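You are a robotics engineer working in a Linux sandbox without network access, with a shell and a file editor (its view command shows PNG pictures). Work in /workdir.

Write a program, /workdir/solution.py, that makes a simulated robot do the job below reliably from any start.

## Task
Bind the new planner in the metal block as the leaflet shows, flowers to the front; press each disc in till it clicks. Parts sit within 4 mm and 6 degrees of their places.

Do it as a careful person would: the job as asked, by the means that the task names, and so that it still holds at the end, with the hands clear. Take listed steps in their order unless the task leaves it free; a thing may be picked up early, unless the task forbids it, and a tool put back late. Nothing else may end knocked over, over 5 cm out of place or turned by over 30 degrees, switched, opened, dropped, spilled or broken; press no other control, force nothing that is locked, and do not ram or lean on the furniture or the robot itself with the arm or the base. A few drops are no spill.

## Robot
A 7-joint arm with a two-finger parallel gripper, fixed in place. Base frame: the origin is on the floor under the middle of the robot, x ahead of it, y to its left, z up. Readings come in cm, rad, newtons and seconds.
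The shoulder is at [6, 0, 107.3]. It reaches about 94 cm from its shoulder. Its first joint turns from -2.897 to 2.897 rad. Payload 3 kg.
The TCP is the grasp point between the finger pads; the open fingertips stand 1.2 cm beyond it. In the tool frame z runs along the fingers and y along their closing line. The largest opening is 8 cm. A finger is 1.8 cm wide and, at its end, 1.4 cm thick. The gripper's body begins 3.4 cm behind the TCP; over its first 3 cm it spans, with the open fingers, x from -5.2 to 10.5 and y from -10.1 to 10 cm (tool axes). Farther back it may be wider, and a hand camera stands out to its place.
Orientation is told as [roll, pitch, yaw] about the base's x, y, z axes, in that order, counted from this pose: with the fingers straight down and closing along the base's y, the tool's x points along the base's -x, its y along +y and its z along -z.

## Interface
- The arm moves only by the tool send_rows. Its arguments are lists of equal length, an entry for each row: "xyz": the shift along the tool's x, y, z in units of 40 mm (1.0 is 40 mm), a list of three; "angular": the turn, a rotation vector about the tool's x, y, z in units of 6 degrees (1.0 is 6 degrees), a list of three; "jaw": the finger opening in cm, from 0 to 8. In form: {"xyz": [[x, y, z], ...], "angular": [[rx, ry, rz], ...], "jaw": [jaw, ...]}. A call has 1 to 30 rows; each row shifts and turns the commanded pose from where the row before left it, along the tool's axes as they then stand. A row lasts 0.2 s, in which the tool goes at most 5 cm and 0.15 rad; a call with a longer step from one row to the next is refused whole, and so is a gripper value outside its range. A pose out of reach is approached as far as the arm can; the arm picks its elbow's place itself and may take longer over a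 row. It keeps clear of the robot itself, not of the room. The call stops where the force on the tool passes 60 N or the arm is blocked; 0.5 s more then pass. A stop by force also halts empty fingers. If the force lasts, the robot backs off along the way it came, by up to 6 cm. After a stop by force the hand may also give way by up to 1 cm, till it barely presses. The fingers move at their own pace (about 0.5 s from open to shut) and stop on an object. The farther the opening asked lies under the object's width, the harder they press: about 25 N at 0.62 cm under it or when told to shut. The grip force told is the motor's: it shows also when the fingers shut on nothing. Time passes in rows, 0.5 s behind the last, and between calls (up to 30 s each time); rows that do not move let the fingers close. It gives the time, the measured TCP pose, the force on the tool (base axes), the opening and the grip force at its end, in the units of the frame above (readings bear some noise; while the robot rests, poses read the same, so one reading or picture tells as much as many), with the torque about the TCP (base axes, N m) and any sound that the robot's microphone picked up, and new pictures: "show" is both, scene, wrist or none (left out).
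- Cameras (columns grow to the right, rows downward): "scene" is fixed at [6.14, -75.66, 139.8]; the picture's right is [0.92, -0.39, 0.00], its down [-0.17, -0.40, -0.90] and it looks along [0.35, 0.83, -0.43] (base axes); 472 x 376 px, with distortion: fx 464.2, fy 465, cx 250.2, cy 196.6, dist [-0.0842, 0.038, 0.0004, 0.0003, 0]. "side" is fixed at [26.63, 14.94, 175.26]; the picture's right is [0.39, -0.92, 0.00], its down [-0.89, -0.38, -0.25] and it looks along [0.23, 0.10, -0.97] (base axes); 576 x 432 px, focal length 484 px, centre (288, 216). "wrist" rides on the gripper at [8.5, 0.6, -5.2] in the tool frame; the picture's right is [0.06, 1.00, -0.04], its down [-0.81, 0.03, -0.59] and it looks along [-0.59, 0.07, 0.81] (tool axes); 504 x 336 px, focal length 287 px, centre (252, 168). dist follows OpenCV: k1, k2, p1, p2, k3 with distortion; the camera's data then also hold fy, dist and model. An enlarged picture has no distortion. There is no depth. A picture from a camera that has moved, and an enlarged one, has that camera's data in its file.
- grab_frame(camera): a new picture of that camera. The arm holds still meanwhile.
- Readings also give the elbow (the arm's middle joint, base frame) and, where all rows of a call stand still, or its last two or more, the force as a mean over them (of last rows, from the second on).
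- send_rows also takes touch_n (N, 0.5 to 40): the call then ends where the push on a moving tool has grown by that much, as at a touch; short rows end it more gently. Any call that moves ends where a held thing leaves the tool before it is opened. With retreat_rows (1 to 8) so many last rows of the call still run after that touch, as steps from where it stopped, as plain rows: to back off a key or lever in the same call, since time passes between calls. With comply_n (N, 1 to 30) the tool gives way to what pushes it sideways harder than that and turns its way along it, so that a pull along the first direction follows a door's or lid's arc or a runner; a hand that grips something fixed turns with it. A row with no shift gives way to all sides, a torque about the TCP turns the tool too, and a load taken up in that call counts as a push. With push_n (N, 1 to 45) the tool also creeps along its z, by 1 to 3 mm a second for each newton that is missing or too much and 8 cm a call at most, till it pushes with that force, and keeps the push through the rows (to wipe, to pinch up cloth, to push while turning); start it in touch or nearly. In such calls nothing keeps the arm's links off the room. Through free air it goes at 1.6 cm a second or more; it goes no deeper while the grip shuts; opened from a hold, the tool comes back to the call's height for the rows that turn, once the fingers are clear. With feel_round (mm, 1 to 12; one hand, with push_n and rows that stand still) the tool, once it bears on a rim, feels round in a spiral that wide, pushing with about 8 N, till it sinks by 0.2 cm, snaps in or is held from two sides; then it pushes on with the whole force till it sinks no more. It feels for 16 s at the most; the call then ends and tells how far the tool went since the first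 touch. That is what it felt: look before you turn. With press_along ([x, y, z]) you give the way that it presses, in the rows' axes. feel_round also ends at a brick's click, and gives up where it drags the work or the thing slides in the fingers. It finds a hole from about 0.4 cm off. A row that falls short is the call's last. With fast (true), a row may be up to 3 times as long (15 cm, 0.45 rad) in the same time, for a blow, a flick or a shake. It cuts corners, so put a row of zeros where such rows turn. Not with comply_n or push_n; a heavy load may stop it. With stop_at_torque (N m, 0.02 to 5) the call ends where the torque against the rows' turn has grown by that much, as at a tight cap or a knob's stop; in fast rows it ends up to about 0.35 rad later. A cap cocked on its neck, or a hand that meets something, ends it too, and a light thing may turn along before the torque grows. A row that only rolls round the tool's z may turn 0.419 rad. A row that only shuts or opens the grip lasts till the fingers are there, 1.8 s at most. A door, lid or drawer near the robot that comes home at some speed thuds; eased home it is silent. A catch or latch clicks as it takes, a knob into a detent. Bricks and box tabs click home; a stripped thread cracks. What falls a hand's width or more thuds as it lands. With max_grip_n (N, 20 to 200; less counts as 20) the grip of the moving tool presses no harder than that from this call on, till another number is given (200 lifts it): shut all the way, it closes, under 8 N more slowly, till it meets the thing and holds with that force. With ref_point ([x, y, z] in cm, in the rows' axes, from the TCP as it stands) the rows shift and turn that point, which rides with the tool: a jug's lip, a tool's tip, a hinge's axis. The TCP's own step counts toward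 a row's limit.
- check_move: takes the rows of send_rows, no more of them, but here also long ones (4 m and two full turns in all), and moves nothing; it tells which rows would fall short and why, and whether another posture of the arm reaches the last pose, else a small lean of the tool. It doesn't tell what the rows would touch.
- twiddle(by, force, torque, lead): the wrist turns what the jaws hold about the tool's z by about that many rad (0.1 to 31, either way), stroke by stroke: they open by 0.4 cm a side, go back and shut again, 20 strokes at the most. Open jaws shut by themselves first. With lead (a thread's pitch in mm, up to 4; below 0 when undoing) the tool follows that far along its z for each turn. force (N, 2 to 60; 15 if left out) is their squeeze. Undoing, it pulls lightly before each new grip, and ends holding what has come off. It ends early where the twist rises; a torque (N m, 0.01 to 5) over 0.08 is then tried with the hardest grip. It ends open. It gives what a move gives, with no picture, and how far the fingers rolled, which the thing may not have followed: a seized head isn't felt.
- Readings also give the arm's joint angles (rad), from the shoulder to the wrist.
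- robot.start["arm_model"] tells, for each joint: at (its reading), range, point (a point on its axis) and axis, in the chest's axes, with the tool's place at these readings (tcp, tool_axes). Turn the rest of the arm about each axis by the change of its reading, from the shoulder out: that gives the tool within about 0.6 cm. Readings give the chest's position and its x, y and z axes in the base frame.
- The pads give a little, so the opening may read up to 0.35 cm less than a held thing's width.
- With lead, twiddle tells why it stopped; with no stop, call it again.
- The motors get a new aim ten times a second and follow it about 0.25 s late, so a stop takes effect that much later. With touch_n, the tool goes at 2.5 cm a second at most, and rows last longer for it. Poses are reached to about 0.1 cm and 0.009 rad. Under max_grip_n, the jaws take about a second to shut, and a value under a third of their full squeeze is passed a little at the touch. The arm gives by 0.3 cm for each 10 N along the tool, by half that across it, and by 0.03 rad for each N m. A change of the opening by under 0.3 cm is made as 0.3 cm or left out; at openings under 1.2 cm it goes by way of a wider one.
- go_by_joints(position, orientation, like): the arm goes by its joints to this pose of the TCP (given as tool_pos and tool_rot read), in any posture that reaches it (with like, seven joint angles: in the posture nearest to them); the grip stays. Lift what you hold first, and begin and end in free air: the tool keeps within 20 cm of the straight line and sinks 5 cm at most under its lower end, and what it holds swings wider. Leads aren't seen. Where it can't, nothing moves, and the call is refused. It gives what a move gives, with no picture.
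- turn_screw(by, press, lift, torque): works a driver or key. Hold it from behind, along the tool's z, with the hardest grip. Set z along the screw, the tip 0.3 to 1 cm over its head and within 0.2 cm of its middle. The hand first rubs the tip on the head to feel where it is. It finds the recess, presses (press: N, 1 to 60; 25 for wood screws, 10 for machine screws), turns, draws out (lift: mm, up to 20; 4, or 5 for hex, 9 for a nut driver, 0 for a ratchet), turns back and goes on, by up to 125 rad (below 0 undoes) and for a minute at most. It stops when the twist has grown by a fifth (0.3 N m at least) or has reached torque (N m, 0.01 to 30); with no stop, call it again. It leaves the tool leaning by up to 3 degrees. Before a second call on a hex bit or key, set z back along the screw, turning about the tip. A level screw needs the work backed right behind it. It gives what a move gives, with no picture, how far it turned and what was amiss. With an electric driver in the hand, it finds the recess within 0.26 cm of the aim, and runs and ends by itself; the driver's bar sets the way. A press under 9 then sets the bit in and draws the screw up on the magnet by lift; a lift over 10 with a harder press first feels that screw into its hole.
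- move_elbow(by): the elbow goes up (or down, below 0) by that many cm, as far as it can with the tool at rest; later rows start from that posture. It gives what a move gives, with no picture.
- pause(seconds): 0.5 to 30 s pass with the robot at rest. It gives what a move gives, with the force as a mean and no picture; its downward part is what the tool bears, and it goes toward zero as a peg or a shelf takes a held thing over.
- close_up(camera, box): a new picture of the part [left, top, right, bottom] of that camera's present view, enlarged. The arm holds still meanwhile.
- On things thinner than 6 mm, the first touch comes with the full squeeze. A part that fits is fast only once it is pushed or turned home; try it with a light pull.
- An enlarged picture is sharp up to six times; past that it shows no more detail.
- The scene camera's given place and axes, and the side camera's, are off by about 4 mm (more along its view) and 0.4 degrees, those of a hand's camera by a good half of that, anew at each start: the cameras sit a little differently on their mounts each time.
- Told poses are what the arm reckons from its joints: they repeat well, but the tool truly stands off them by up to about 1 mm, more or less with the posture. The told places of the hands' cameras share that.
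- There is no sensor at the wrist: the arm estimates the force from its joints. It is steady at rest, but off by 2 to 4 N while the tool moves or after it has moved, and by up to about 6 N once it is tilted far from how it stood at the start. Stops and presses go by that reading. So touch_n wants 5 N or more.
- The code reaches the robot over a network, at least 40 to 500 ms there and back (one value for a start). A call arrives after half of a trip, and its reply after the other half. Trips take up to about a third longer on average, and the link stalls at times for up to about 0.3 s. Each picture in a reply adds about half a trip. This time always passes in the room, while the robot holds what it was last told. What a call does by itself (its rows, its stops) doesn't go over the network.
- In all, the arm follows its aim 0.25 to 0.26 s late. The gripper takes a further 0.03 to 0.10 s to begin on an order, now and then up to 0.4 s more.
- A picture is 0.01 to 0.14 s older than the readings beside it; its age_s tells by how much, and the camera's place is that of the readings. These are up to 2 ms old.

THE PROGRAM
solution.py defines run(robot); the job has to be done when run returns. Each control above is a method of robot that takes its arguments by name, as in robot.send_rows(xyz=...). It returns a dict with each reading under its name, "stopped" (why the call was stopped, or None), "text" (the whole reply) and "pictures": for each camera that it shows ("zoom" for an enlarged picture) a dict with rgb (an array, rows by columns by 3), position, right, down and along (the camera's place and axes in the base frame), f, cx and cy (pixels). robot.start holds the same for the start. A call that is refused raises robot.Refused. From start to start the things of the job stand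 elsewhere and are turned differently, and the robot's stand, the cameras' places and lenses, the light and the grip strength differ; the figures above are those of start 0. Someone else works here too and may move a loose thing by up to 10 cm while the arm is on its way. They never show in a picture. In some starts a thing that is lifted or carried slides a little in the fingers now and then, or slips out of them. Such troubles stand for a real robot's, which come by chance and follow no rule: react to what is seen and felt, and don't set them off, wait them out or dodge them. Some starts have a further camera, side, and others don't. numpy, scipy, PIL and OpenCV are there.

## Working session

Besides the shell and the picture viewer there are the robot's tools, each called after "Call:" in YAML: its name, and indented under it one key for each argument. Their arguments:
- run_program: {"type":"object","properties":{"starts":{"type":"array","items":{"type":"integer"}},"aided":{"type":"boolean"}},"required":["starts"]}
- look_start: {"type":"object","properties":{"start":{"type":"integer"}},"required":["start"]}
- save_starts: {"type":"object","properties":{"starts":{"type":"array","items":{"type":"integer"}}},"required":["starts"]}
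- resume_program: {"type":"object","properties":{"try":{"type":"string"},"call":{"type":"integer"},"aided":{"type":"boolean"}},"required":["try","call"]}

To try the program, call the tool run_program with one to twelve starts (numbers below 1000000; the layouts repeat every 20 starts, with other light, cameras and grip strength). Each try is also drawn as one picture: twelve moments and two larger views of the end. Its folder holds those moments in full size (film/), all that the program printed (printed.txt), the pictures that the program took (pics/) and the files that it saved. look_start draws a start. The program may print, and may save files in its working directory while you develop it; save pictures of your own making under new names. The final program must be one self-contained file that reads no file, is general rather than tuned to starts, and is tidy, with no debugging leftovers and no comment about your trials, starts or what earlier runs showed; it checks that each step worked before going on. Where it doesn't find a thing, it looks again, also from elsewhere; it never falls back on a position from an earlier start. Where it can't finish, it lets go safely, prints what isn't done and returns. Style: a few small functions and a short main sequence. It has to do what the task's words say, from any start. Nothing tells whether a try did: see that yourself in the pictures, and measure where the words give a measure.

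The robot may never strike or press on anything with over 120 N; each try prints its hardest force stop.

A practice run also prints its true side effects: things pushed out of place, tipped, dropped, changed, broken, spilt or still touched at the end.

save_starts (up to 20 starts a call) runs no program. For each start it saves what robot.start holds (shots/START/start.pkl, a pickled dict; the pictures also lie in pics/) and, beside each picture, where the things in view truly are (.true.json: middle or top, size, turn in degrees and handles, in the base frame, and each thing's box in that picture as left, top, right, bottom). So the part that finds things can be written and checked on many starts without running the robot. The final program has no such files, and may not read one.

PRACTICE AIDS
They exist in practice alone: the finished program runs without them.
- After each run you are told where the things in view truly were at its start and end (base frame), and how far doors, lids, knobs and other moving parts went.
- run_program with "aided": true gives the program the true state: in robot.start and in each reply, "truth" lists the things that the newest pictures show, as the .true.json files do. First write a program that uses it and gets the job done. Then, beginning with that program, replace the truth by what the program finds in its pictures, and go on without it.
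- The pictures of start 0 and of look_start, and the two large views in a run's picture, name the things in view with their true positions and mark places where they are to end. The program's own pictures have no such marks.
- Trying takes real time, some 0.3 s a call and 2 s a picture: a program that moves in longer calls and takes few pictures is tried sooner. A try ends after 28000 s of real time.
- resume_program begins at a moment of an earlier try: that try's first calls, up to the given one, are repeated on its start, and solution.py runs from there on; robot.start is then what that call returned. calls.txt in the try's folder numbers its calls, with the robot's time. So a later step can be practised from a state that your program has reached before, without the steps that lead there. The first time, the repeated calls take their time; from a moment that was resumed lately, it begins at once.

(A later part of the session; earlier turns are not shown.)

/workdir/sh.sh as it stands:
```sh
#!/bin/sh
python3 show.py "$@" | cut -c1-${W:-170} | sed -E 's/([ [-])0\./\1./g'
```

Call:
run_program:
  starts: [157,224,251,252,253,254,255,256,257,258,259,260]
  aided: true

```text
start 157: the program ran to its end; ended at 799 s after 531 calls; force stops 0; side effects: bind disc5 on the floor; picture: runs/036_start157/film.png
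truly, at the start (base frame, cm): binding block middle [17.8, 56.1, 77.3], turned 38.0 degrees; front cover middle [2.2, 69.1, 81.7], turned -18.0 degrees; pink section middle [1.0, 65.3, 81.3], turned 162.0 degrees; yellow section middle [4.7, 76.9, 81.3], turned -18.0 degrees; blue section middle [5.9, 80.8, 81.3], turned -18.0 degrees; back cover middle [3.4, 72.9, 81.7], turned -18.0 degrees; binding disc middle [31.3, 47.1, 77.5], turned -34.0 degrees; binding disc middle [39.2, 41.8, 77.5], turned -34.0 degrees; binding disc middle [33.9, 45.3, 77.5], turned -34.0 degrees; binding disc middle [44.4, 38.3, 77.5], turned -34.0 degrees; binding disc middle [36.5, 43.6, 77.5], turned -35.0 degrees; binding disc middle [47.0, 36.6, 77.5], turned -34.0 degrees; binding disc middle [41.8, 40.1, 77.5], turned -34.0 degrees; disc rack middle [39.2, 42.0, 75.7], turned -34.0 degrees
truly, at the end (base frame, cm): binding block middle [17.8, 56.0, 77.3], turned 38.0 degrees; front cover middle [18.9, 54.7, 81.7], turned 38.0 degrees; pink section middle [18.4, 55.3, 82.0], turned 38.0 degrees; yellow section middle [17.9, 55.9, 82.0], turned -142.0 degrees; blue section middle [17.3, 56.7, 82.0], turned -142.0 degrees; back cover middle [16.8, 57.3, 81.7], turned -142.0 degrees; binding disc middle [24.1, 60.5, 88.9], turned 38.0 degrees; binding disc middle [14.0, 52.6, 88.9], turned 38.0 degrees; binding disc middle [20.1, 57.3, 88.9], turned 39.0 degrees; binding disc middle [18.0, 55.8, 88.9], turned 38.0 degrees; binding disc middle [12.0, 51.0, 88.9], turned 38.0 degrees; binding disc middle [162.7, -138.2, 3.0], turned 32.0 degrees; binding disc middle [16.0, 54.2, 88.9], turned 38.0 degrees; page rack middle [3.4, 72.7, 76.5], turned -17.0 degrees; leaflet middle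 [35.8, 87.1, 87.4], turned -27.0 degrees
Stopped: a disc did not click in. Not done: red disc.

start 224: the program ran to its end; ended at 643 s after 392 calls; force stops 0; side effects: none; picture: runs/036_start224/film.png
truly, at the start (base frame, cm): binding block middle [26.6, 49.0, 75.7], turned -153.0 degrees; front cover middle [16.2, 66.5, 79.9], turned -98.0 degrees; pink section middle [20.3, 66.0, 79.6], turned 82.0 degrees; yellow section middle [8.5, 67.6, 79.6], turned 82.0 degrees; blue section middle [24.2, 65.5, 79.6], turned 82.0 degrees; back cover middle [12.3, 67.0, 79.9], turned -98.0 degrees; binding disc middle [53.2, 25.8, 75.9], turned 160.0 degrees; binding disc middle [44.7, 29.3, 75.9], turned -22.0 degrees; binding disc middle [41.8, 30.5, 75.9], turned 155.0 degrees; binding disc middle [39.0, 31.7, 75.9], turned 158.0 degrees; binding disc middle [50.3, 27.0, 75.9], turned -22.0 degrees; binding disc middle [56.0, 24.7, 75.9], turned 158.0 degrees; binding disc middle [47.5, 28.2, 75.9], turned 158.0 degrees; page rack middle [16.3, 66.5, 74.9], turned -98.0 degrees
truly, at the end (base frame, cm): binding block middle [26.6, 49.0, 75.7], turned -153.0 degrees; front cover middle [26.0, 50.4, 79.9], turned -153.0 degrees; pink section middle [26.3, 49.8, 80.3], turned 27.0 degrees; yellow section middle [26.7, 49.0, 80.3], turned 27.0 degrees; blue section middle [27.1, 48.3, 80.3], turned 27.0 degrees; back cover middle [27.3, 47.8, 79.9], turned -153.0 degrees; binding disc middle [29.0, 50.1, 87.0], turned -153.0 degrees; binding disc middle [44.6, 29.2, 75.9], turned -22.0 degrees; binding disc middle [24.5, 47.9, 87.0], turned -154.0 degrees; binding disc middle [39.0, 31.5, 75.9], turned 158.0 degrees; binding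 disc middle [25.9, 40.6, 73.4], turned 160.0 degrees; binding disc middle [56.0, 24.6, 75.9], turned 158.0 degrees; binding disc middle [33.4, 52.4, 87.0], turned -153.0 degrees; page rack middle [16.2, 66.5, 74.9], turned -97.0 degrees
The yellow section: it slipped from the fingers.
A gold disc: it slipped from the fingers.
Stopped: the gold disc was not found. Not done: gold disc, red disc, red disc, red disc.

start 251: the program ran to its end; ended at 691 s after 427 calls; force stops 0; side effects: none; picture: runs/036_start251/film.png
truly, at the start (base frame, cm): binding block middle [51.2, 44.6, 76.9], turned -42.0 degrees; front cover middle [25.7, 60.4, 81.2], turned -63.0 degrees; pink section middle [33.0, 64.2, 80.9], turned 117.0 degrees; yellow section middle [18.5, 56.8, 80.9], turned 117.0 degrees; blue section middle [29.4, 62.3, 80.9], turned 117.0 degrees; back cover middle [22.1, 58.6, 81.2], turned -63.0 degrees; binding disc middle [46.5, 23.2, 77.1], turned -44.0 degrees; binding disc middle [55.6, 14.5, 77.1], turned -44.0 degrees; binding disc middle [48.8, 21.1, 77.1], turned -44.0 degrees; binding disc middle [53.4, 16.7, 77.1], turned -44.0 degrees; binding disc middle [51.1, 18.9, 77.1], turned -44.0 degrees; binding disc middle [60.2, 10.1, 77.1], turned -44.0 degrees; binding disc middle [57.9, 12.3, 77.1], turned -45.0 degrees; disc rack middle [53.4, 16.8, 75.2], turned -44.0 degrees
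truly, at the end (base frame, cm): binding block middle [51.2, 44.6, 76.9], turned -42.0 degrees; front cover middle [50.1, 43.4, 81.2], turned -42.0 degrees; pink section middle [50.6, 44.0, 81.6], turned 138.0 degrees; yellow section middle [51.2, 44.7, 81.6], turned 138.0 degrees; blue section middle [51.7, 45.3, 81.6], turned 138.0 degrees; back cover middle [52.3, 45.9, 81.2], turned -42.0 degrees; binding disc middle [56.9, 39.5, 88.5], turned -42.0 degrees; binding disc middle [51.2, 44.7, 88.5], turned -42.0 degrees; binding disc middle [53.1, 42.9, 88.5], turned -42.0 degrees; binding disc middle [47.3, 48.1, 88.5], turned -42.0 degrees; binding disc middle [45.4, 49.9, 88.5], turned -42.0 degrees; binding disc middle [55.0, 41.2, 88.5], turned -42.0 degrees; binding disc middle [49.3, 46.4, 88.5], turned -42.0 degrees; leaflet middle [77.6, 56.1, 87.4], turned -37.0 degrees; page rack middle [25.7, 60.5, 76.0], turned -63.0 degrees

start 252: the program ran to its end; ended at 841 s after 476 calls; force stops 0; side effects: none; picture: runs/036_start252/film.png
truly, at the start (base frame, cm): binding block middle [38.3, 55.2, 77.0], turned 53.0 degrees; front cover middle [16.4, 72.4, 81.1], turned -50.0 degrees; pink section middle [19.4, 74.9, 80.8], turned -50.0 degrees; yellow section middle [10.6, 67.5, 80.8], turned 130.0 degrees; blue section middle [22.3, 77.4, 80.8], turned -50.0 degrees; back cover middle [13.4, 69.9, 81.1], turned -50.0 degrees; binding disc middle [57.0, 46.0, 77.2], turned 114.0 degrees; binding disc middle [60.5, 37.8, 77.2], turned 111.0 degrees; binding disc middle [58.1, 43.3, 77.2], turned 114.0 degrees; binding disc middle [61.7, 35.1, 77.2], turned -66.0 degrees; binding disc middle [64.1, 29.6, 77.2], turned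 -66.0 degrees; binding disc middle [59.3, 40.5, 77.2], turned -66.0 degrees; binding disc middle [62.9, 32.4, 77.2], turned -66.0 degrees; disc rack middle [60.5, 37.8, 75.4], turned -66.0 degrees
truly, at the end (base frame, cm): binding block middle [38.3, 55.2, 77.0], turned 53.0 degrees; front cover middle [39.5, 54.3, 81.1], turned 53.0 degrees; pink section middle [39.0, 54.7, 81.4], turned -127.0 degrees; yellow section middle [38.4, 55.2, 81.4], turned 53.0 degrees; blue section middle [37.7, 55.7, 81.4], turned -127.0 degrees; back cover middle [37.2, 56.1, 81.1], turned -127.0 degrees; binding disc middle [42.8, 61.0, 87.9], turned -127.0 degrees; binding disc middle [35.4, 51.3, 87.9], turned -126.0 degrees; binding disc middle [39.8, 57.1, 87.9], turned -127.0 degrees; binding disc middle [41.3, 59.1, 87.9], turned 53.0 degrees; binding disc middle [36.9, 53.2, 87.9], turned 53.0 degrees; binding disc middle [38.4, 55.2, 87.9], turned 53.0 degrees; binding disc middle [34.0, 49.3, 87.9], turned 53.0 degrees; page rack middle [16.4, 72.4, 76.2], turned -50.0 degrees; leaflet middle [65.3, 67.8, 87.4], turned -33.0 degrees
The blue section: it slipped from the fingers.

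start 253: the program ran to its end; ended at 659 s after 465 calls; force stops 0; side effects: none; picture: runs/036_start253/film.png
truly, at the start (base frame, cm): binding block middle [73.4, 21.4, 76.6], turned 105.0 degrees; front cover middle [66.2, 48.3, 80.6], turned -85.0 degrees; pink section middle [69.9, 48.7, 80.3], turned -85.0 degrees; yellow section middle [58.8, 47.7, 80.3], turned 95.0 degrees; blue section middle [73.6, 49.0, 80.3], turned -85.0 degrees; back cover middle [62.4, 48.0, 80.6], turned -85.0 degrees; binding disc middle [72.7, -5.5, 76.8], turned 134.0 degrees; binding disc middle [68.7, -1.4, 76.8], turned 134.0 degrees; binding disc middle [64.7, 2.7, 76.8], turned 134.0 degrees; binding disc middle [62.7, 4.8, 76.8], turned 134.0 degrees; binding disc middle [66.7, 0.7, 76.8], turned 134.0 degrees; binding disc middle [74.7, -7.6, 76.8], turned 134.0 degrees; binding disc middle [70.7, -3.5, 76.8], turned -47.0 degrees; disc rack middle [68.7, -1.4, 75.2], turned -46.0 degrees
truly, at the end (base frame, cm): binding block middle [73.4, 21.4, 76.6], turned 105.0 degrees; front cover middle [74.9, 21.9, 80.6], turned 105.0 degrees; pink section middle [74.1, 21.7, 81.0], turned -75.0 degrees; yellow section middle [73.4, 21.5, 81.0], turned 105.0 degrees; blue section middle [72.6, 21.2, 81.0], turned -75.0 degrees; back cover middle [71.9, 21.0, 80.6], turned -75.0 degrees; binding disc middle [72.7, 23.7, 87.2], turned 106.0 degrees; binding disc middle [74.6, 16.9, 87.2], turned 106.0 degrees; binding disc middle [71.5, 28.3, 87.2], turned 106.0 degrees; binding disc middle [72.1, 26.0, 87.2], turned 105.0 degrees; binding disc middle [74.0, 19.2, 87.2], turned 106.0 degrees; binding disc middle [73.4, 21.5, 87.2], turned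 106.0 degrees; binding disc middle [75.3, 14.6, 87.2], turned -74.0 degrees; leaflet middle [94.3, 34.5, 86.6], turned -72.0 degrees; disc rack middle [68.7, -1.4, 75.2], turned -46.0 degrees; page rack middle [64.9, 48.6, 75.9], turned -82.0 degrees

start 254: the program ran to its end; ended at 670 s after 433 calls; force stops 0; side effects: none; picture: runs/036_start254/film.png
truly, at the start (base frame, cm): binding block middle [32.3, 48.6, 76.2], turned -137.0 degrees; front cover middle [16.7, 69.1, 80.5], turned -62.0 degrees; pink section middle [23.8, 72.8, 80.1], turned 118.0 degrees; yellow section middle [9.8, 65.5, 80.1], turned 118.0 degrees; blue section middle [20.3, 71.0, 80.1], turned 118.0 degrees; back cover middle [13.2, 67.2, 80.5], turned -62.0 degrees; binding disc middle [44.5, 42.4, 76.4], turned 159.0 degrees; binding disc middle [55.8, 37.9, 76.4], turned -19.0 degrees; binding disc middle [47.3, 41.2, 76.4], turned 159.0 degrees; binding disc middle [58.7, 36.8, 76.4], turned 159.0 degrees; binding disc middle [50.1, 40.1, 76.4], turned 159.0 degrees; binding disc middle [61.5, 35.6, 76.4], turned 159.0 degrees; binding disc middle [53.0, 39.0, 76.4], turned 159.0 degrees; disc rack middle [53.0, 39.0, 74.7], turned -21.0 degrees
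truly, at the end (base frame, cm): binding block middle [32.3, 48.6, 76.2], turned -137.0 degrees; front cover middle [31.2, 49.8, 80.5], turned -137.0 degrees; pink section middle [31.8, 49.2, 80.8], turned 43.0 degrees; yellow section middle [32.3, 48.7, 80.8], turned 43.0 degrees; blue section middle [32.9, 48.0, 80.8], turned 43.0 degrees; back cover middle [33.4, 47.5, 80.5], turned -137.0 degrees; binding disc middle [26.8, 43.6, 87.5], turned -137.0 degrees; binding disc middle [36.0, 52.0, 87.5], turned 43.0 degrees; binding disc middle [30.5, 46.9, 87.5], turned -137.0 degrees; binding disc middle [32.4, 48.6, 87.5], turned -137.0 degrees; binding disc middle [34.2, 50.3, 87.5], turned -137.0 degrees; binding disc middle [28.7, 45.3, 87.5], turned -137.0 degrees; binding disc middle [37.9, 53.7, 87.5], turned -137.0 degrees; page rack middle [16.8, 69.1, 75.4], turned -62.0 degrees; leaflet middle [57.0, 74.7, 87.9], turned -44.0 degrees; disc rack middle [53.0, 39.0, 74.7], turned -21.0 degrees

start 255: the program ran to its end; ended at 676 s after 393 calls; force stops 0; side effects: none; picture: runs/036_start255/film.png
truly, at the start (base frame, cm): binding block middle [43.6, 56.0, 75.6], turned 45.0 degrees; front cover middle [24.0, 69.7, 79.8], turned -60.0 degrees; pink section middle [34.4, 75.7, 79.5], turned 120.0 degrees; yellow section middle [20.7, 67.8, 79.5], turned 120.0 degrees; blue section middle [31.0, 73.7, 79.5], turned 120.0 degrees; back cover middle [27.4, 71.7, 79.8], turned -60.0 degrees; binding disc middle [48.3, 31.1, 75.8], turned 129.0 degrees; binding disc middle [54.1, 24.0, 75.8], turned 129.0 degrees; binding disc middle [50.2, 28.8, 75.8], turned 129.0 degrees; binding disc middle [58.0, 19.3, 75.8], turned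 129.0 degrees; binding disc middle [56.0, 21.7, 75.8], turned 130.0 degrees; binding disc middle [59.9, 16.9, 75.8], turned 127.0 degrees; binding disc middle [52.2, 26.4, 75.8], turned -49.0 degrees; disc rack middle [54.1, 24.0, 74.0], turned -51.0 degrees
truly, at the end (base frame, cm): binding block middle [43.6, 56.0, 75.6], turned 45.0 degrees; front cover middle [44.7, 55.0, 79.8], turned 45.0 degrees; pink section middle [44.2, 55.5, 80.1], turned 45.0 degrees; yellow section middle [43.7, 56.0, 80.1], turned 45.0 degrees; blue section middle [43.1, 56.6, 80.1], turned 45.0 degrees; back cover middle [42.5, 57.2, 79.8], turned -135.0 degrees; binding disc middle [45.5, 57.8, 86.8], turned -135.0 degrees; binding disc middle [54.2, 24.1, 75.8], turned 129.0 degrees; binding disc middle [46.5, 42.2, 73.3], turned 173.0 degrees; binding disc middle [58.1, 19.4, 75.8], turned 129.0 degrees; binding disc middle [38.4, 50.7, 86.8], turned -135.0 degrees; binding disc middle [59.9, 16.9, 75.8], turned 127.0 degrees; binding disc middle [41.9, 54.3, 86.8], turned 46.0 degrees; page rack middle [29.0, 73.0, 74.8], turned -59.0 degrees; leaflet middle [69.7, 67.3, 85.7], turned -56.0 degrees
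A gold disc: it slipped from the fingers.
Stopped: the gold disc was not found. Not done: gold disc, red disc, red disc, red disc.

start 256: the program ran to its end; ended at 666 s after 431 calls; force stops 0; side effects: none; picture: runs/036_start256/film.png
truly, at the start (base frame, cm): binding block middle [33.9, 42.4, 76.5], turned 90.0 degrees; front cover middle [8.3, 62.7, 80.6], turned -56.0 degrees; pink section middle [14.8, 67.2, 80.3], turned 124.0 degrees; yellow section middle [11.6, 65.0, 80.3], turned -56.0 degrees; blue section middle [2.0, 58.4, 80.3], turned -56.0 degrees; back cover middle [5.1, 60.5, 80.6], turned -56.0 degrees; binding disc middle [54.1, 27.0, 76.7], turned -42.0 degrees; binding disc middle [56.4, 25.0, 76.7], turned -42.0 degrees; binding disc middle [47.5, 33.0, 76.7], turned 140.0 degrees; binding disc middle [45.3, 35.0, 76.7], turned -42.0 degrees; binding disc middle [58.6, 23.0, 76.7], turned -42.0 degrees; binding disc middle [49.7, 31.0, 76.7], turned -42.0 degrees; binding disc middle [51.9, 29.0, 76.7], turned 138.0 degrees; page rack middle [8.4, 62.8, 75.7], turned -56.0 degrees
truly, at the end (base frame, cm): binding block middle [33.9, 42.4, 76.5], turned 90.0 degrees; front cover middle [35.3, 42.4, 80.6], turned 90.0 degrees; pink section middle [34.7, 42.4, 81.0], turned 90.0 degrees; yellow section middle [33.8, 42.4, 81.0], turned -90.0 degrees; blue section middle [33.0, 42.4, 81.0], turned -90.0 degrees; back cover middle [32.3, 42.4, 80.6], turned -90.0 degrees; binding disc middle [33.9, 40.0, 87.5], turned 90.0 degrees; binding disc middle [33.8, 42.4, 87.5], turned 90.0 degrees; binding disc middle [33.8, 49.8, 87.5], turned -89.0 degrees; binding disc middle [33.8, 47.3, 87.5], turned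 91.0 degrees; binding disc middle [33.8, 44.9, 87.5], turned 90.0 degrees; binding disc middle [33.9, 37.5, 87.5], turned 90.0 degrees; binding disc middle [33.9, 35.1, 87.5], turned -89.0 degrees; leaflet middle [50.2, 62.3, 87.3], turned -55.0 degrees; page rack middle [9.0, 63.3, 75.7], turned -55.0 degrees; disc rack middle [51.9, 29.0, 74.9], turned -42.0 degrees

start 257: the program ran to its end; ended at 674 s after 450 calls; force stops 0; side effects: none; picture: runs/036_start257/film.png
truly, at the start (base frame, cm): binding block middle [17.8, 56.1, 77.3], turned 38.0 degrees; front cover middle [2.2, 69.1, 81.7], turned -18.0 degrees; pink section middle [1.0, 65.3, 81.3], turned 162.0 degrees; yellow section middle [4.7, 76.9, 81.3], turned -18.0 degrees; blue section middle [5.9, 80.8, 81.3], turned -18.0 degrees; back cover middle [3.4, 72.9, 81.7], turned -18.0 degrees; binding disc middle [31.3, 47.1, 77.5], turned -34.0 degrees; binding disc middle [39.2, 41.8, 77.5], turned -34.0 degrees; binding disc middle [33.9, 45.3, 77.5], turned -34.0 degrees; binding disc middle [44.4, 38.3, 77.5], turned -34.0 degrees; binding disc middle [36.5, 43.6, 77.5], turned -35.0 degrees; binding disc middle [47.0, 36.6, 77.5], turned -34.0 degrees; binding disc middle [41.8, 40.1, 77.5], turned -34.0 degrees; disc rack middle [39.2, 42.0, 75.7], turned -34.0 degrees; page rack middle [3.4, 73.0, 76.5], turned -18.0 degrees
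truly, at the end (base frame, cm): binding block middle [17.8, 56.1, 77.3], turned 38.0 degrees; front cover middle [18.8, 54.9, 81.7], turned 38.0 degrees; pink section middle [18.4, 55.5, 82.0], turned 38.0 degrees; yellow section middle [17.9, 56.1, 82.0], turned -142.0 degrees; blue section middle [17.3, 56.8, 82.0], turned -142.0 degrees; back cover middle [16.9, 57.4, 81.7], turned -142.0 degrees; binding disc middle [23.9, 60.9, 88.9], turned 39.0 degrees; binding disc middle [13.8, 52.9, 88.9], turned 38.0 degrees; binding disc middle [19.9, 57.7, 88.9], turned 38.0 degrees; binding disc middle [17.9, 56.1, 88.9], turned 38.0 degrees; binding disc middle [15.8, 54.5, 88.9], turned 38.0 degrees; binding disc middle [21.9, 59.3, 88.9], turned 38.0 degrees; binding disc middle [11.8, 51.3, 88.9], turned 38.0 degrees; page rack middle [3.1, 72.1, 76.5], turned -18.0 degrees; leaflet middle [35.8, 87.1, 87.4], turned -27.0 degrees

start 258: the program ran to its end; ended at 726 s after 445 calls; force stops 0; side effects: none; picture: runs/036_start258/film.png
truly, at the start (base frame, cm): binding block middle [35.7, 44.1, 77.4], turned 46.0 degrees; front cover middle [23.9, 74.0, 81.9], turned -51.0 degrees; pink section middle [27.3, 76.7, 81.5], turned -51.0 degrees; yellow section middle [17.5, 68.8, 81.5], turned 129.0 degrees; blue section middle [30.5, 79.4, 81.5], turned -51.0 degrees; back cover middle [20.7, 71.3, 81.9], turned -51.0 degrees; binding disc middle [48.5, 25.0, 77.6], turned -55.0 degrees; binding disc middle [56.1, 14.4, 77.6], turned -55.0 degrees; binding disc middle [50.4, 22.4, 77.6], turned -55.0 degrees; binding disc middle [58.0, 11.8, 77.6], turned -55.0 degrees; binding disc middle [52.3, 19.7, 77.6], turned -55.0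 degrees; binding disc middle [59.9, 9.1, 77.6], turned -55.0 degrees; binding disc middle [54.2, 17.1, 77.6], turned -55.0 degrees; disc rack middle [54.1, 17.0, 75.7], turned -55.0 degrees
truly, at the end (base frame, cm): binding block middle [35.7, 44.1, 77.4], turned 46.0 degrees; front cover middle [36.9, 42.9, 81.9], turned 46.0 degrees; pink section middle [36.4, 43.4, 82.3], turned -134.0 degrees; yellow section middle [35.7, 44.1, 82.3], turned 46.0 degrees; blue section middle [35.1, 44.7, 82.3], turned -134.0 degrees; back cover middle [34.6, 45.1, 81.9], turned -134.0 degrees; binding disc middle [41.3, 49.8, 89.4], turned 47.0 degrees; binding disc middle [32.0, 40.2, 89.4], turned 47.0 degrees; binding disc middle [37.6, 46.0, 89.4], turned 47.0 degrees; binding disc middle [35.7, 44.1, 89.4], turned 47.0 degrees; binding disc middle [33.9, 42.1, 89.4], turned 46.0 degrees; binding disc middle [39.4, 47.9, 89.4], turned 47.0 degrees; binding disc middle [30.2, 38.3, 89.4], turned 46.0 degrees; page rack middle [24.5, 74.4, 76.5], turned -51.0 degrees

start 259: the program ran to its end; ended at 782 s after 475 calls; force stops 0; side effects: none; picture: runs/036_start259/film.png
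truly, at the start (base frame, cm): binding block middle [24.2, 49.9, 75.8], turned 114.0 degrees; front cover middle [8.3, 71.5, 80.0], turned -55.0 degrees; pink section middle [14.9, 76.1, 79.7], turned 125.0 degrees; yellow section middle [1.9, 67.1, 79.7], turned 125.0 degrees; blue section middle [11.6, 73.8, 79.7], turned 125.0 degrees; back cover middle [5.1, 69.2, 80.0], turned -55.0 degrees; binding disc middle [49.8, 37.1, 76.0], turned -64.0 degrees; binding disc middle [44.4, 48.1, 76.0], turned -64.0 degrees; binding disc middle [51.1, 34.3, 76.0], turned -64.0 degrees; binding disc middle [52.5, 31.6, 76.0], turned 116.0 degrees; binding disc middle [47.1, 42.6, 76.0], turned 116.0 degrees; binding disc middle [45.8, 45.3, 76.0], turned -64.0 degrees; binding disc middle [48.4, 39.8, 76.0], turned 116.0 degrees; disc rack middle [48.4, 39.8, 74.2], turned -64.0 degrees
truly, at the end (base frame, cm): binding block middle [24.2, 49.9, 75.8], turned 114.0 degrees; front cover middle [25.6, 50.6, 80.0], turned 114.0 degrees; pink section middle [24.9, 50.3, 80.4], turned 114.0 degrees; yellow section middle [24.1, 49.9, 80.4], turned 114.0 degrees; blue section middle [23.4, 49.6, 80.4], turned 114.0 degrees; back cover middle [22.8, 49.3, 80.0], turned -66.0 degrees; binding disc middle [23.1, 52.2, 87.0], turned 114.0 degrees; binding disc middle [22.1, 54.5, 87.0], turned 114.0 degrees; binding disc middle [21.0, 56.8, 87.0], turned 115.0 degrees; binding disc middle [24.1, 49.9, 87.0], turned -66.0 degrees; binding disc middle [25.2, 47.6, 87.0], turned -66.0 degrees; binding disc middle [26.2, 45.3, 87.0], turned 114.0 degrees; binding disc middle [27.2, 43.1, 87.0], turned -66.0 degrees; page rack middle [8.4, 71.6, 75.0], turned -55.0 degrees

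start 260: the program ran to its end; ended at 672 s after 479 calls; force stops 0; side effects: none; picture: runs/036_start260/film.png
truly, at the start (base frame, cm): binding block middle [47.8, 27.6, 76.8], turned 27.0 degrees; front cover middle [49.0, 51.6, 81.1], turned -71.0 degrees; pink section middle [56.7, 54.2, 80.7], turned 109.0 degrees; yellow section middle [41.5, 49.0, 80.7], turned 109.0 degrees; blue section middle [52.9, 52.9, 80.7], turned 109.0 degrees; back cover middle [45.2, 50.3, 81.1], turned -71.0 degrees; binding disc middle [61.3, 9.8, 77.0], turned -124.0 degrees; binding disc middle [57.8, 4.7, 77.0], turned -124.0 degrees; binding disc middle [59.5, 7.2, 77.0], turned -124.0 degrees; binding disc middle [52.5, -3.0, 77.0], turned -124.0 degrees; binding disc middle [54.3, -0.4, 77.0], turned -124.0 degrees; binding disc middle [50.8, -5.6, 77.0], turned -126.0 degrees; binding disc middle [56.0, 2.1, 77.0], turned -124.0 degrees; page rack middle [49.1, 51.6, 76.0], turned -71.0 degrees
truly, at the end (base frame, cm): binding block middle [47.8, 27.6, 76.8], turned 27.0 degrees; front cover middle [48.5, 26.1, 81.1], turned 27.0 degrees; pink section middle [48.2, 26.8, 81.4], turned 27.0 degrees; yellow section middle [47.7, 27.6, 81.4], turned 27.0 degrees; blue section middle [47.4, 28.3, 81.4], turned 27.0 degrees; back cover middle [47.0, 29.0, 81.1], turned -153.0 degrees; binding disc middle [50.0, 28.7, 88.2], turned 28.0 degrees; binding disc middle [43.2, 25.3, 88.2], turned 27.0 degrees; binding disc middle [54.5, 31.0, 88.2], turned 27.0 degrees; binding disc middle [47.7, 27.6, 88.2], turned 27.0 degrees; binding disc middle [45.5, 26.4, 88.2], turned 27.0 degrees; binding disc middle [52.3, 29.9, 88.2], turned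 27.0 degrees; binding disc middle [40.9, 24.1, 88.2], turned 28.0 degrees; page rack middle [49.1, 51.6, 76.0], turned -71.0 degrees
```

```bash
cd /workdir; python3 res.py 036; python3 ev.py 036; cat ev.py; cat t19.py; cat st.py
```

```text
036_start157 t799 BAD p.16 d2.58 F|28!40|28|28!40|28!40|28|28!40|28!40!48!48!48!48!48!T28! blk.98 chk1./.22 face.79 edge.63 seat.89/.08 hold1. pre.88 roll.57 viv1.61/3.33 j3 .68 u1 Stopped: a disc did not click in. Not done: red disc.
036_start224 t642 BAD p.17 d5.19 F|28|28|28!40| blk1. chk.95/.07 face.87 edge.71 seat.58/.35 hold1. pre.85 roll.64 viv1.53/3.9 j3 .8 u1 The yellow section: it slipped from the fingers. / A gold disc: it slipped from the fingers. / Stopped: the gold disc was not found. Not done: gold disc, red disc, red disc, red disc.
036_start251 t691 OK p.14 d.15 F|28|28||28|28||28 blk1. chk1./.1 face.87 edge.68 seat.71/.25 hold.98 pre.89 roll.64 viv1.62/3.45 j3 .76 u1 
036_start252 t840 OK p.12 d.14 F||28||28||28| blk.98 chk.97/.13 face.79 edge.45 seat.29/.11 hold.96 pre.9 roll.71 viv1.74/4.07 j3 .67 u1 The blue section: it slipped from the fingers.
036_start253 t659 OK p.18 d.11 F||||||| blk1. chk.9/.08 face.68 edge.47 seat.87/.22 hold1. pre.83 roll.5 viv1.75/4.48 j3 .81 u0 
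036_start254 t670 OK p.11 d.12 F|28|28|28||28|28|28 blk1. chk.93/.07 face.79 edge.68 seat.79/.18 hold.92 pre.77 roll.57 viv1.7/4.12 j3 .78 u1 
036_start255 t676 BAD p.12 d4.91 F|||| blk1. chk1./.06 face.82 edge.29 seat.71/.13 hold.88 pre.76 roll.64 viv1.59/3.31 j3 1.04 u1 A gold disc: it slipped from the fingers. / Stopped: the gold disc was not found. Not done: gold disc, red disc, red disc, red disc.
036_start256 t666 OK p.11 d.1 F||||28|||28 blk1. chk.85/.08 face.87 edge.37 seat.74/.29 hold.94 pre.77 roll.57 viv1.52/3.68 j3 1.73 u3 
036_start257 t673 OK p.12 d.11 F||||||| blk.98 chk.96/.29 face.89 edge.42 seat.87/.1 hold.96 pre.82 roll.5 viv1.75/4.06 j3 .85 u1 
036_start258 t725 OK p.14 d.14 F|||28|28||| blk.94 chk1./.12 face.82 edge.5 seat.89/.13 hold.92 pre.76 roll.64 viv1.68/3.55 j3 .67 u1 
036_start259 t782 OK p.13 d.15 F|28!40|28!40|28!40|28!40|28!40|28!40|28!40 blk1. chk.95/.08 face.82 edge.56 seat.84/.17 hold1. pre.85 roll.71 viv1.73/3.71 j3 .74 u1 
036_start260 t672 OK p.13 d.16 F|28|28!40|28|28|28|28|28 blk.93 chk.95/.1 face.82 edge.65 seat.89/.2 hold1. pre.82 roll.57 viv1.71/3.59 j3 .77 u2 SUNK-.13 
036_start157  thud@526 thud@527
036_start224  yeLEFT@115(t+3.3 z+4) goLEFT@280(t+6.6 z+24) thud@280
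036_start252  blLEFT@81(t+2.9 z+4)
036_start253  MOVE@224 page r[0.3 0.]
036_start254  bl-slide@83(t+3)[-.1 -1.7]t0 go-slide@289(t+7)[.1 -.5]
036_start255  MOVE@89 page r[0.3 0.2] fr-slide@231(t+21)[. -.]t0 go-slide@290(t+8)[.1 -.4] go-slide@293(t+11)[-. -.5] goLEFT@320(t+6.7 z+24) thud@320
036_start256  MOVE@78 page r[0.3 0.2]
036_start257  fr-slide@216(t+6)[-. .]t0
# events per run: in-hand offsets by live truth, slips, moves
from st import *
from scipy.spatial.transform import Rotation as Rot
for d in runs(sys.argv[1]):
    L=load(d); o=''; cur=None; ref=None; pos={}
    for e in L:
        if e['kind']=='note' and e['args'][0] in('PAGE','DISC'): cur=e['args'][1]; ref=None
        if e['kind']=='send_rows' and e['r'].get('truth'):
            last=e['r']; jaw=e['kw']['jaw'][-1]; T=last['truth']
            if jaw>0: ref=None; t0=last['t']; z0=last['tool_pos'][2]
            if 'left the tool' in last['text'] and jaw==0: o+=f" {cur[:2]}LEFT@{e['n']}(t+{last['t']-t0:.1f} z+{last['tool_pos'][2]-z0:.0f})"
            if last.get('heard') and last['heard']!='snap': o+=f" {last['heard']}@{e['n']}"
            for t in T:
                if t['name'] in('binding block','page rack','disc rack','leaflet'):
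                    if t['name'] in pos and np.linalg.norm(np.subtract(t['centre'],pos[t['name']]))>.3 and not(jaw==.7 and t['name']=='page rack'): o+=f" MOVE@{e['n']} {t['name'][:6]}{f(np.subtract(t['centre'],pos[t['name']])[:2])}"
                    pos[t['name']]=t['centre']
            if cur and jaw==0 and last['width']>.15:
                name=cur if ' ' in cur else 'binding disc'; c=[t for t in T if t['name']==name]
                if not c: continue
                t=min(c,key=lambda t:np.linalg.norm(np.subtract(t['centre'],last['tool_pos'])))
                rel=np.subtract(t['centre'],last['tool_pos'])@Rot.from_euler('xyz',last['tool_rot']).as_matrix()
                if ref is None: ref=rel
                elif np.abs(rel-ref).max()>.25: o+=f" {cur[:2]}-slide@{e['n']}(t+{last['t']-t0:.0f}){g((rel-ref)[[0,2]].round(1))}"+(f"t{t['tilt']}" if ' ' in cur else ''); ref=rel
    if o: print(d,o[:600])
# live truth during calls lo..hi: block, pages, nearest disc in the estimated block frame (changes only)
from t12 import *
d=sys.argv[1]; lo,hi=int(sys.argv[2]),int(sys.argv[3])
L=load(d); blk=notes(L,'block')[-1]; b=blk[1].copy(); b[3]+=np.pi*(blk[3][1]<blk[3][-1]); last={}
for e in L:
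    if e['kind']=='send_rows' and lo<=e['n']<=hi:
        T=e['r']['truth']; o=''
        for n,k in zip(['binding block',*PAGE_HUES,'binding disc'],['BL','ba','bl','ye','pi','fr','D']):
            t=thing(T,n)
            if t:
                t=min(t,key=lambda t:np.linalg.norm(np.subtract(t['centre'],e['r']['tool_pos'])))
                cur=(tuple(t['centre']),t['tilt'],t['yaw'])
                if last.get(n)!=cur: o+=f" {k}{g((np.array(cur[0])-b[:3])@turn(b[3]))}t{cur[1]}y{wrap(cur[2]-np.degrees(b[3]),180):.0f}"
                last[n]=cur
        if o or e['r'].get('heard'): print(e['n'],np.round(e['r']['contact_force']@turn(b[3])).astype(int),o,e['r'].get('heard') or '')
from show import *
import glob,os
def runs(pat): return sorted([d[5:] for p in pat.split(',') for d in glob.glob(f'runs/{p}*') if os.path.exists(d+'/log.pkl')],key=lambda d:(d[:3],int(d.split('start')[1])))
def notes(L,key): return [e['args'][1:] for e in L if e['kind']=='note' and e['args'][0]==key]
def g(x): return f(np.round(x,2)).replace('0.','.') if np.max(np.abs(x))<10 else f(np.round(x,1))
from dv import *
def walk(d,key):
    """yields (n, view, last send_rows reply, note args, block, truth) at each note `key`"""
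    L=load(d); b=notes(L,'block')[-1]; block=b[1].copy(); block[3]+=np.pi*(b[3][1]<b[3][-1]); w=notes(L,'white'); w=w[-1][0] if w else 1.
    for e in L:
        if e['kind']=='send_rows': r=e['r']
        if e['kind']=='grab_frame': p=e
        if e['kind']=='note' and e['args'][0]==key: yield p['n'],View(pic(p),b[2].copy(),w),r,e['args'][1:],block,p['r'].get('truth')
```

```bash
cd /workdir && python3 t19.py 036_start157 455 531 | cut -c1-200; ./sh.sh 036_start255 310 322 full | cut -c1-260;  ./sh.sh 036_start224 270 282 full | cut -c1-260
```

```text
455 [ 1 -2  0]  BL[.08 -. -2.7]t0y-0 ba[.04 1.56 1.7]t0y-0 bl[.06 .78 2.]t0y-0 ye[.08 -. 2.]t0y-0 pi[.04 -.86 2.]t0y-0 fr[.12 -1.56 1.7]t0y-0 D[10.9 -33.4 -2.5]t4y-72 
468 [-1 -2  0]  D[10.9 -33.4 0.5]t3y-71 
469 [ 1 -1  0]  D[10.8 -33.4 21.7]t3y-71 
470 [ 1 -1  0]  D[-1.5 -4.7 21.7]t3y-0 
472 [ 0 -1  0]  D[5.3 0.1 21.7]t3y1 
473 [ 0 -2  0]  D[5.1 -0. 13.]t4y1 
474 [ 0 -1  0]  D[5.1 0.1 11.4]t3y1 
475 [ 0 -1 -1]  D[5.2 0. 11.5]t3y1 
476 [-1 -1  0]  ye[.16 -.06 2.]t0y-0 fr[.06 -1.64 1.7]t1y-0 D[5.25 .25 8.8]t3y-0 
477 [-1 -1 27]  ba[.12 1.5 1.7]t0y-0 ye[.1 -.14 2.]t1y-0 D[5.19 .17 8.8]t4y-0 
478 [ 0 -1  2]  ba[.04 1.56 1.7]t0y-0 D[5.27 .11 8.8]t3y-0 
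479 [ 0 -2  0]  D[5.2 0. 11.4]t3y1 
480 [ 1 -2  0]  D[5.3 0.1 11.5]t3y1 
481 [ 0 -2  1]  D[5.2 0. 11.5]t3y1 
482 [ 0 -1  1]  D[5.27 .11 8.8]t4y1 
483 [ 0 -1 40]  D[5.19 .17 8.8]t5y1 
484 [-2 -1  3]  ye[.1 -.14 2.]t2y-0 pi[.12 -.92 2.]t0y-0 fr[.14 -1.7 1.7]t1y-0 D[5.27 .11 8.8]t4y1 
485 [-1 -1 -1]  ba[.12 1.5 1.7]t0y-0 pi[.18 -.84 2.]t0y-0 D[5.3 0. 11.4]t3y1 
486 [-1 -2  0]  D[5.1 0.2 11.4]t4y-0 
487 [-1 -1 -1]  D[5.3 0.1 11.5]t3y1 
488 [-1 -1 -1]  D[5.1 0.2 11.5]t3y-0 
489 [-1 -1  0]  D[5.3 0.1 11.5]t3y1 
490 [-1 -1  0]  D[5.1 0.2 11.5]t3y1 
491 [ 0 -2  1]  bl[.12 .86 2.]t0y-0 pi[.04 -.86 2.]t0y-0 D[5.25 .25 8.8]t3y-0 
492 [-2 -2 49]  D[5.25 .25 8.8]t5y-0 
493 [-1 -2  1]  D[5.25 .25 8.8]t3y-0 
494 [ 0 -2 -1]  D[5.2 0.3 11.4]t3y1 
495 [ 0 -2  0]  D[5.2 -0.1 11.4]t3y1 
496 [-1 -1  0]  bl[.06 .78 2.]t0y-0 D[5.2 .03 8.8]t3y1 
497 [-2  0 48]  D[5.2 .03 8.8]t5y1 
498 [-1 -1  0]  pi[.12 -.92 2.]t0y-0 D[5.28 -.03 8.8]t3y1 
499 [-1 -2 -1]  D[5.3 -0. 11.5]t3y-0 
500 [ 0 -1  0]  D[5.1 0.1 11.4]t3y1 
501 [ 0 -1  0]  D[5.3 0.1 11.4]t3y1 
502 [0 0 1]  ba[.04 1.56 1.7]t0y-0 pi[.04 -.86 2.]t0y-0 D[5.19 .17 8.8]t3y1 
503 [-1  1 49]  D[5.19 .17 8.8]t5y1 
504 [-1  1  2]  BL[.02 -.08 -2.7]t0y-0 ba[.12 1.5 1.7]t0y-0 pi[.12 -.92 2.]t0y-0 D[5.27 .11 8.8]t3y1 
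505 [-1 -1 -1]  D[5.1 0.1 11.4]t3y1 
506 [-1 -2  0]  D[5.2 0.3 11.5]t3y1 
507 [ 0 -2  0]  D[5.23 .39 8.8]t3y1 
508 [ 0 -3 48]  bl[.12 .86 2.]t0y-0 D[5.17 .31 8.8]t5y1 
509 [ 0 -2  1]  D[5.31 .33 8.8]t3y1 
510 [ 0 -1  0]  bl[.14 .72 2.]t0y-0 D[5.2 0.2 11.4]t3y1 
511 [ 1 -1  0]  D[5.2 -0.2 11.5]t3y-0 
512 [0 0 0]  ba[.04 1.56 1.7]t0y-0 bl[.06 .78 2.]t0y-0 ye[.04 -.22 2.]t2y-0 pi[.04 -.86 2.]t0y-0 fr[-. -1.72 1.7]t1y-0 D[5.14 -.05 8.8]t3y1 
513 [-1 -1 48]  ye[.1 -.14 2.]t2y-0 D[5.14 -.05 8.8]t5y1 
514 [-2 -1  1]  ye[.04 -.22 2.]t2y-0 D[5.2 .03 8.8]t4y1 
515 [-3  0 -2]  D[5.2 -0.2 11.4]t3y1 
516 [-3  0 -2]  D[5.15 -1.33 8.8]t34y1 
521 [ 0 -1  1]  pi[.06 -1. 2.]t1y-0 D[5.24 -1.53 8.8]t30y1 
522 [ 0  2 26]  pi[.06 -1. 2.]t2y-0 fr[.08 -1.78 1.7]t1y-0 D[5.1 -1.55 8.8]t26y2 
523 [ 0 -1  1]  fr[.08 -1.78 1.7]t2y-0 D[5.18 -1.61 8.8]t29y1 
524 [ 0 -1  0]  D[2.63 -.49 8.9]t7y1 
525 [ 0 -1  0]  D[7.75 -.45 8.9]t7y-0 
526 [ 0 -1  0]  thud
527 [ 1 -1  0]  D[2.63 -.49 8.9]t7y1 thud
530 [-3  2  0]  D[.05 -.36 8.9]t6y-0 
310   > 532.8 [50.46, 28.82, 102.04] [-.005, -.003, .679] F [1.7, 1.6, .0] w 1.69 []
311   > 534.5 [50.4, 28.78, 83.91] [.003, .004, .682] F [.2, 2.6, .7] w 1.69 []
312    grab_frame
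312 pre disc .972
313   > 535.9 [50.41, 28.87, 79.81] [-.002, .0, .683] F [-.1, 1.6, -.4] w 1.69 []
314   > 537.6 [50.41, 28.83, 77.7] [-.003, -.002, .683] F [-.3, 1.3, .2] w 1.69 []
314 settled [-.01 -.028 .009] .001
315   > 538.8 [50.4, 28.83, 77.71] [-.003, -.002, .683] F [-.2, 1.3, .0] w .8 []
316   > 545.0 [50.4, 28.83, 77.71] [-.003, -.002, .683] F [-.3, 1.3, .0] w .44 []
317   > 546.3 [50.4, 28.83, 77.71] [-.003, -.002, .683] F [-.3, 1.3, .1] w .4 []
318   > 547.9 [50.38, 28.74, 80.69] [.005, -.002, .683] F [.6, 1.8, -1.2] w .38 []
319   > 549.6 [50.38, 28.75, 102.11] [.0, .004, .684] F [2.4, .6, -1.2] w .38 []
320   > 551.7 [49.43, 43.09, 102.1] [.0, .005, 1.634] F [.3, 1.7, -1.1] w .0 ['heard: thud', 'stopped in row 8: the held thing left the tool; the commanded pose is no
321   > 554.4 [61.36, 29.79, 102.48] [.007, .599, .686] F [1.3, 2.2, -.3] w 8.0 []
322    grab_frame
270   > 437.8 [50.36, 26.87, 102.17] [.0, -.002, 1.185] F [-1.1, -2.1, .9] w 1.69 []
271   > 439.6 [50.25, 26.93, 84.01] [.002, -.002, 1.188] F [-.6, -1.0, -.2] w 1.69 []
272    grab_frame
272 pre disc .875
273   > 441.0 [50.34, 26.94, 79.74] [.002, -.002, 1.18] F [-.4, -1.5, .5] w 1.69 []
274   > 442.6 [50.31, 26.91, 77.78] [.002, -.002, 1.18] F [-1.5, -1.6, 1.2] w 1.69 []
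274 settled [.006 -.011 -.039] .003
275   > 444.0 [50.32, 26.87, 77.79] [-.007, .004, 1.18] F [-1.0, -2.2, .3] w .79 []
276   > 445.5 [50.32, 26.87, 77.78] [-.007, .004, 1.18] F [-1.0, -2.1, .3] w .33 ['stopped in row 2: the held thing left the tool; the commanded pose is now the measu
277   > 446.8 [50.32, 26.87, 77.78] [-.007, .004, 1.18] F [-1.0, -2.1, .4] w .33 []
278   > 448.3 [50.32, 26.85, 80.84] [.001, -.002, 1.178] F [-1.3, -1.5, .5] w .33 []
279   > 450.1 [50.31, 26.95, 102.06] [.001, -.002, 1.18] F [-1.6, -.9, .0] w .33 []
280   > 452.1 [28.28, 43.64, 102.11] [-.005, .009, 2.023] F [-.5, -1.1, .8] w .0 ['heard: thud', 'stopped in row 7: the held thing left the tool; the commanded pose 
281   > 454.7 [50.99, 36.8, 102.52] [.002, .597, 1.181] F [-1.8, .4, 1.0] w 8.0 []
282    grab_frame
```

```bash
cd /workdir && ./sh.sh 036_start157 462 486 full | cut -c1-160; cat t12.py; cat res.py; cat e10.py
```

```text
462   > 685.7 [46.95, 36.56, 79.64] [-.002, -.004, .985] F [1.0, -.4, -.4] w 1.72 []
463   > 686.5 [46.97, 36.46, 79.63] [-.002, -.004, .975] F [.7, -.4, -.1] w 1.72 []
464   > 687.4 [46.86, 36.48, 79.63] [-.002, -.004, .975] F [1.1, -.4, -.2] w 1.72 []
464 settled [.05 -.03 .012] .004
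465   > 688.6 [46.85, 36.47, 79.72] [-.002, -.004, .975] F [1.0, -.7, -.2] w .63 []
466   > 690.2 [46.85, 36.47, 79.72] [-.002, -.004, .975] F [1.0, -.6, -.2] w .34 []
467   > 691.3 [46.85, 36.47, 79.72] [-.002, -.004, .975] F [1.0, -.6, -.1] w .34 []
468   > 692.7 [46.88, 36.51, 82.68] [.002, .007, .983] F [.3, -1.7, .3] w .34 []
469   > 694.3 [46.83, 36.44, 103.96] [-.002, .002, .982] F [1.5, -.1, -.3] w .34 []
470   > 697.0 [19.53, 51.32, 103.87] [-.007, .0, 2.236] F [1.9, -.3, .3] w .34 []
471    grab_frame
471 check block 1. [-.012 -.136 .] -.003
472   > 698.4 [21.9, 59.25, 103.89] [.003, -.002, 2.241] F [.1, -.8, -.2] w .34 []
473   > 699.4 [21.88, 59.13, 95.22] [.001, -.004, 2.241] F [1.1, -1.6, .2] w .34 []
474   > 700.4 [21.75, 59.17, 93.68] [-.003, .003, 2.241] F [.5, -.7, -.5] w .34 []
475   > 701.3 [21.87, 59.2, 93.71] [-.003, .003, 2.241] F [.5, -.8, -1.0] w .34 []
475 settled [.044 .044 -.007] -.002
476   > 706.2 [21.75, 59.34, 91.05] [.0, .0, 2.234] F [-.1, -1.6, .5] w .34 ["stopped in row 22: the force on the tool changed by as much as was asked; the comm
476 touch False [.03 .147 -.052]
477   > 707.5 [21.78, 59.22, 91.05] [-.014, -.014, 2.236] F [-.3, -1.6, 27.1] w .34 []
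477 load 27.1
478   > 708.7 [21.8, 59.27, 91.07] [.0, -.002, 2.234] F [.6, -.9, 2.5] w .34 []
478 press False 0 28
479   > 709.9 [21.81, 59.19, 93.62] [.003, .003, 2.241] F [1.6, -1.8, .4] w .34 []
480   > 710.8 [21.83, 59.29, 93.73] [.002, .003, 2.241] F [1.9, -1.4, .5] w .34 []
481   > 711.6 [21.82, 59.17, 93.72] [.002, .003, 2.241] F [1.5, -1.4, .9] w .34 []
481 settled [.036 -.025 -.017] -.002
482   > 716.7 [21.8, 59.26, 91.06] [-.004, -.003, 2.241] F [1.0, -1.1, .9] w .34 ["stopped in row 23: the force on the tool changed by as much as was asked; the
482 touch False [.028 .059 -.042]
483   > 718.0 [21.74, 59.2, 91.02] [-.023, -.021, 2.241] F [1.1, -.8, 39.5] w .34 []
483 load 39.5
484   > 719.2 [21.81, 59.27, 91.06] [-.002, -.006, 2.241] F [-.7, -1.7, 2.8] w .34 []
484 press False 0 40
485   > 720.4 [21.91, 59.23, 93.61] [.004, .002, 2.241] F [-.2, -1.2, -.6] w .34 []
486   > 721.5 [21.64, 59.23, 93.68] [-.003, -.003, 2.232] F [.1, -2.2, .0] w .34 []
# per disc: truth offsets in hand / over the notch / final, and when the snap was heard
from st import *
from lib0 import thing
from scipy.spatial.transform import Rotation as Rot
def table(d):
    L=load(d); blk=notes(L,'block')[-1]; b=blk[1].copy(); b[3]+=np.pi*(blk[3][1]<blk[3][-1]); rows=[]; tb=None
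    for e in L:
        if e['kind']=='note' and e['args'][0]=='DISC': rows.append(dict(notch=e['args'][2],pics=[],heard=[],F=0,run=d,s=b[5]))
        if e['kind']=='send_rows':
            r=e['r']; jaw=e['kw']['jaw'][-1]
            if rows:
                rows[-1]['F']=max(rows[-1]['F'],r['contact_force'][2])
                if r.get('heard'): rows[-1]['heard'].append((e['n'],r['heard']))
        if e['kind']=='grab_frame':
            T=e['r']['truth']; tb=(thing(T,'binding block') or [tb])[0]
            if rows and thing(T,'binding disc') and jaw<1.2:
                c=np.array(min(thing(T,'binding disc'),key=lambda t:np.linalg.norm(np.subtract(t['centre'],r['tool_pos'])))['centre'])
                home=np.r_[tb['centre'][:2],tb['foot_top_z'][1]]+turn(b[3])@[rows[-1]['notch'],0,8.9]*b[5]
                rows[-1]['pics'].append((e['n'],(c-r['tool_pos'])@Rot.from_euler('xyz',r['tool_rot']).as_matrix(),(c-home)@turn(b[3]),r['width'],r['grasp_force'],e,r))
    return rows
if __name__=='__main__':
  for d in runs(sys.argv[1]):
    print(d)
    for r in table(d):
        P=r['pics']
        if len(P)>=3: print(' ',P[-3][0],'hand',g(P[-3][1]),g(P[-2][1]),'w',P[-2][3],round(P[-2][4]),'over',g(P[-2][2][:2]),'end',g(P[-1][2]),'F',round(r['F']),*[f'{n}:{h}' for n,h in r['heard']])
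# judge runs from the last truth
from st import *
from lib0 import thing
def judge(T):
    b=thing(T,'binding block')
    if not b: return 'no block'
    b=b[0]; return b
for d in runs(sys.argv[1]):
    L=load(d); B=notes(L,'block'); txt=open(f'runs/{d}/printed.txt').read().strip().replace('\n',' / ')[-260:]
    Ts=[e['r']['truth'] for e in L if e.get('r',{}).get('truth')]
    last=[e for e in L if e['kind']=='send_rows'][-1]; stops=[l for l in extra(last['r']) if 'stops' in l or 'hardest' in l]
    o=f"{d} t{last['r']['t']:.0f}"
    if Ts:
        T=Ts[-1]; b=thing(T,'binding block')[0]; blk=B[-1][1]; s=blk[5]; yaw=blk[3]+np.pi*(abs(wrap(blk[3]-np.radians(b['yaw'])))>1.5)
        c=np.r_[b['centre'][:2],b['foot_top_z'][1]]; loc=lambda t:(np.array(t['centre'])-c)@turn(yaw)
        pe=[np.linalg.norm(loc(thing(T,n)[0])-s*np.array([0,y,8-page_size(n)[2]/2])) if thing(T,n) else 99 for n,y in zip(PAGE_HUES,SLOTS)]
        D=[loc(t) for t in thing(T,'binding disc')] or [np.ones(3)*99]
        de=[min(np.linalg.norm(x-s*np.array([n,0,8.9])) for x in D) for n in NOTCHES]
        fl=thing(T,'front cover') and abs(wrap(thing(T,'front cover')[0]['yaw']-b['yaw'],360))<6
        H=' '.join(str(e['r'].get('heard')) for e in L if 'r' in e); net=H.count('snap')-H.count('pop')
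        o+=f" {'OK' if max(pe+de)<.38 and fl and net==7 else 'BAD'}{' pops%d'%H.count('pop') if 'pop' in H else ''} p{g(max(pe))} d{g(max(de))}"
    o+=' F'+''.join({'DISC':lambda a:'|','fingertips':lambda a:'T','press':lambda a:f"{a[3]}{'' if a[1] else '!'}"}.get(e['args'][0],lambda a:'')(e['args']) for e in L if e['kind']=='note')
    m=lambda k,i=0:g(min([a[i] for a in notes(L,k)],default=0))
    o+=f" blk{m('block')} chk{m('check block')}/{g(max([np.abs(a[1]).max() for a in notes(L,'check block')],default=0))} face{m('edge')} edge{m('edge',1)} seat{m('seated',1)}/{g(max([np.linalg.norm(a[2]) for a in notes(L,'seated')],default=0))} hold{m('holder')} pre{m('pre disc')} roll{m('rolled')}"
    V=np.array([a[0] for a in notes(L,'vivid')]); J=np.array([e['r']['joint angles'] for e in L if e['kind']=='send_rows'])
    if len(V): o+=f" viv{g(V[V<2.25].max(initial=0))}/{g(V[V>2.25].min(initial=9))}"
    o+=f" j3 {g(abs(J[:,2]).max())} u{sum(e['kind']=='go_by_joints' for e in L)}"+''.join(f' SUNK{g(a[0])}' for a in notes(L,'sunk') if a[0]<a[1]-.3)
    o+=''.join(f" SHORT@{e['n']}" for e in L if e['kind']=='send_rows' and 'out of reach' in e['r']['text'])[:40]
    print(o,*stops,txt)

def note(*a): pass
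import pickle
def run(robot):
    arm=Arm.__new__(Arm); arm.robot=robot; arm.jaw=0.; arm.taken_at=None; arm.snaps=arm.pops=0; arm.read(robot.start); arm.safe_height=103
    table=74.8
    arm.jaw=6.; arm.travel(np.r_[39,38,103],1.0)
    T=robot.grab_frame(camera='wrist')['truth']
    def disc():
        return min([t for t in arm.reply['truth'] if t['name']=='binding disc'],key=lambda t:np.linalg.norm(np.subtract(t['centre'],arm.tcp)))
    d=min([t for t in T if t['name']=='binding disc'],key=lambda t:t['centre'][2]); print(d)
    h=[t for t in T if t['name']=='disc rack'][0]; holder=np.r_[h['centre'][:2],h['foot_top_z'][1],np.radians(h['yaw']),0,1]
    c=np.array(d['centre']); yaw=holder[YAW]+np.pi/2
    def st(tag):
        t=disc(); print(tag,np.round(arm.tcp,2),np.round(arm.reply['contact_force']@arm.axes,1),arm.reply['width'],arm.reply['grasp_force'],np.round((t['centre']-arm.tcp)@arm.axes,2),t['tilt'],bool(arm.reply['stopped']))
    arm.travel(c+2*UP,yaw,FINGERTIPS); arm.go(c-UP,yaw,FINGERTIPS,step=.15,touch_n=7); st('down')
    arm.grip(4.7,4.3); st('grip')
    arm.go(arm.tcp+3.5*UP,yaw,step=1); st('up'); robot.grab_frame(camera='wrist')
    side=np.sign((c-holder[:3])@heading(holder[YAW]+np.pi/2))
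    for a in (-.3,0,.2,.4,.6):
        arm.go(place(holder,[0,side*(3.2+1.7*np.cos(a)),-1.7*np.sin(a)]),yaw,FINGERTIPS,step=.3); st(a)
    robot.grab_frame(camera='wrist')
    arm.go(arm.tcp+3.5*UP,yaw,step=1); st('up')
```

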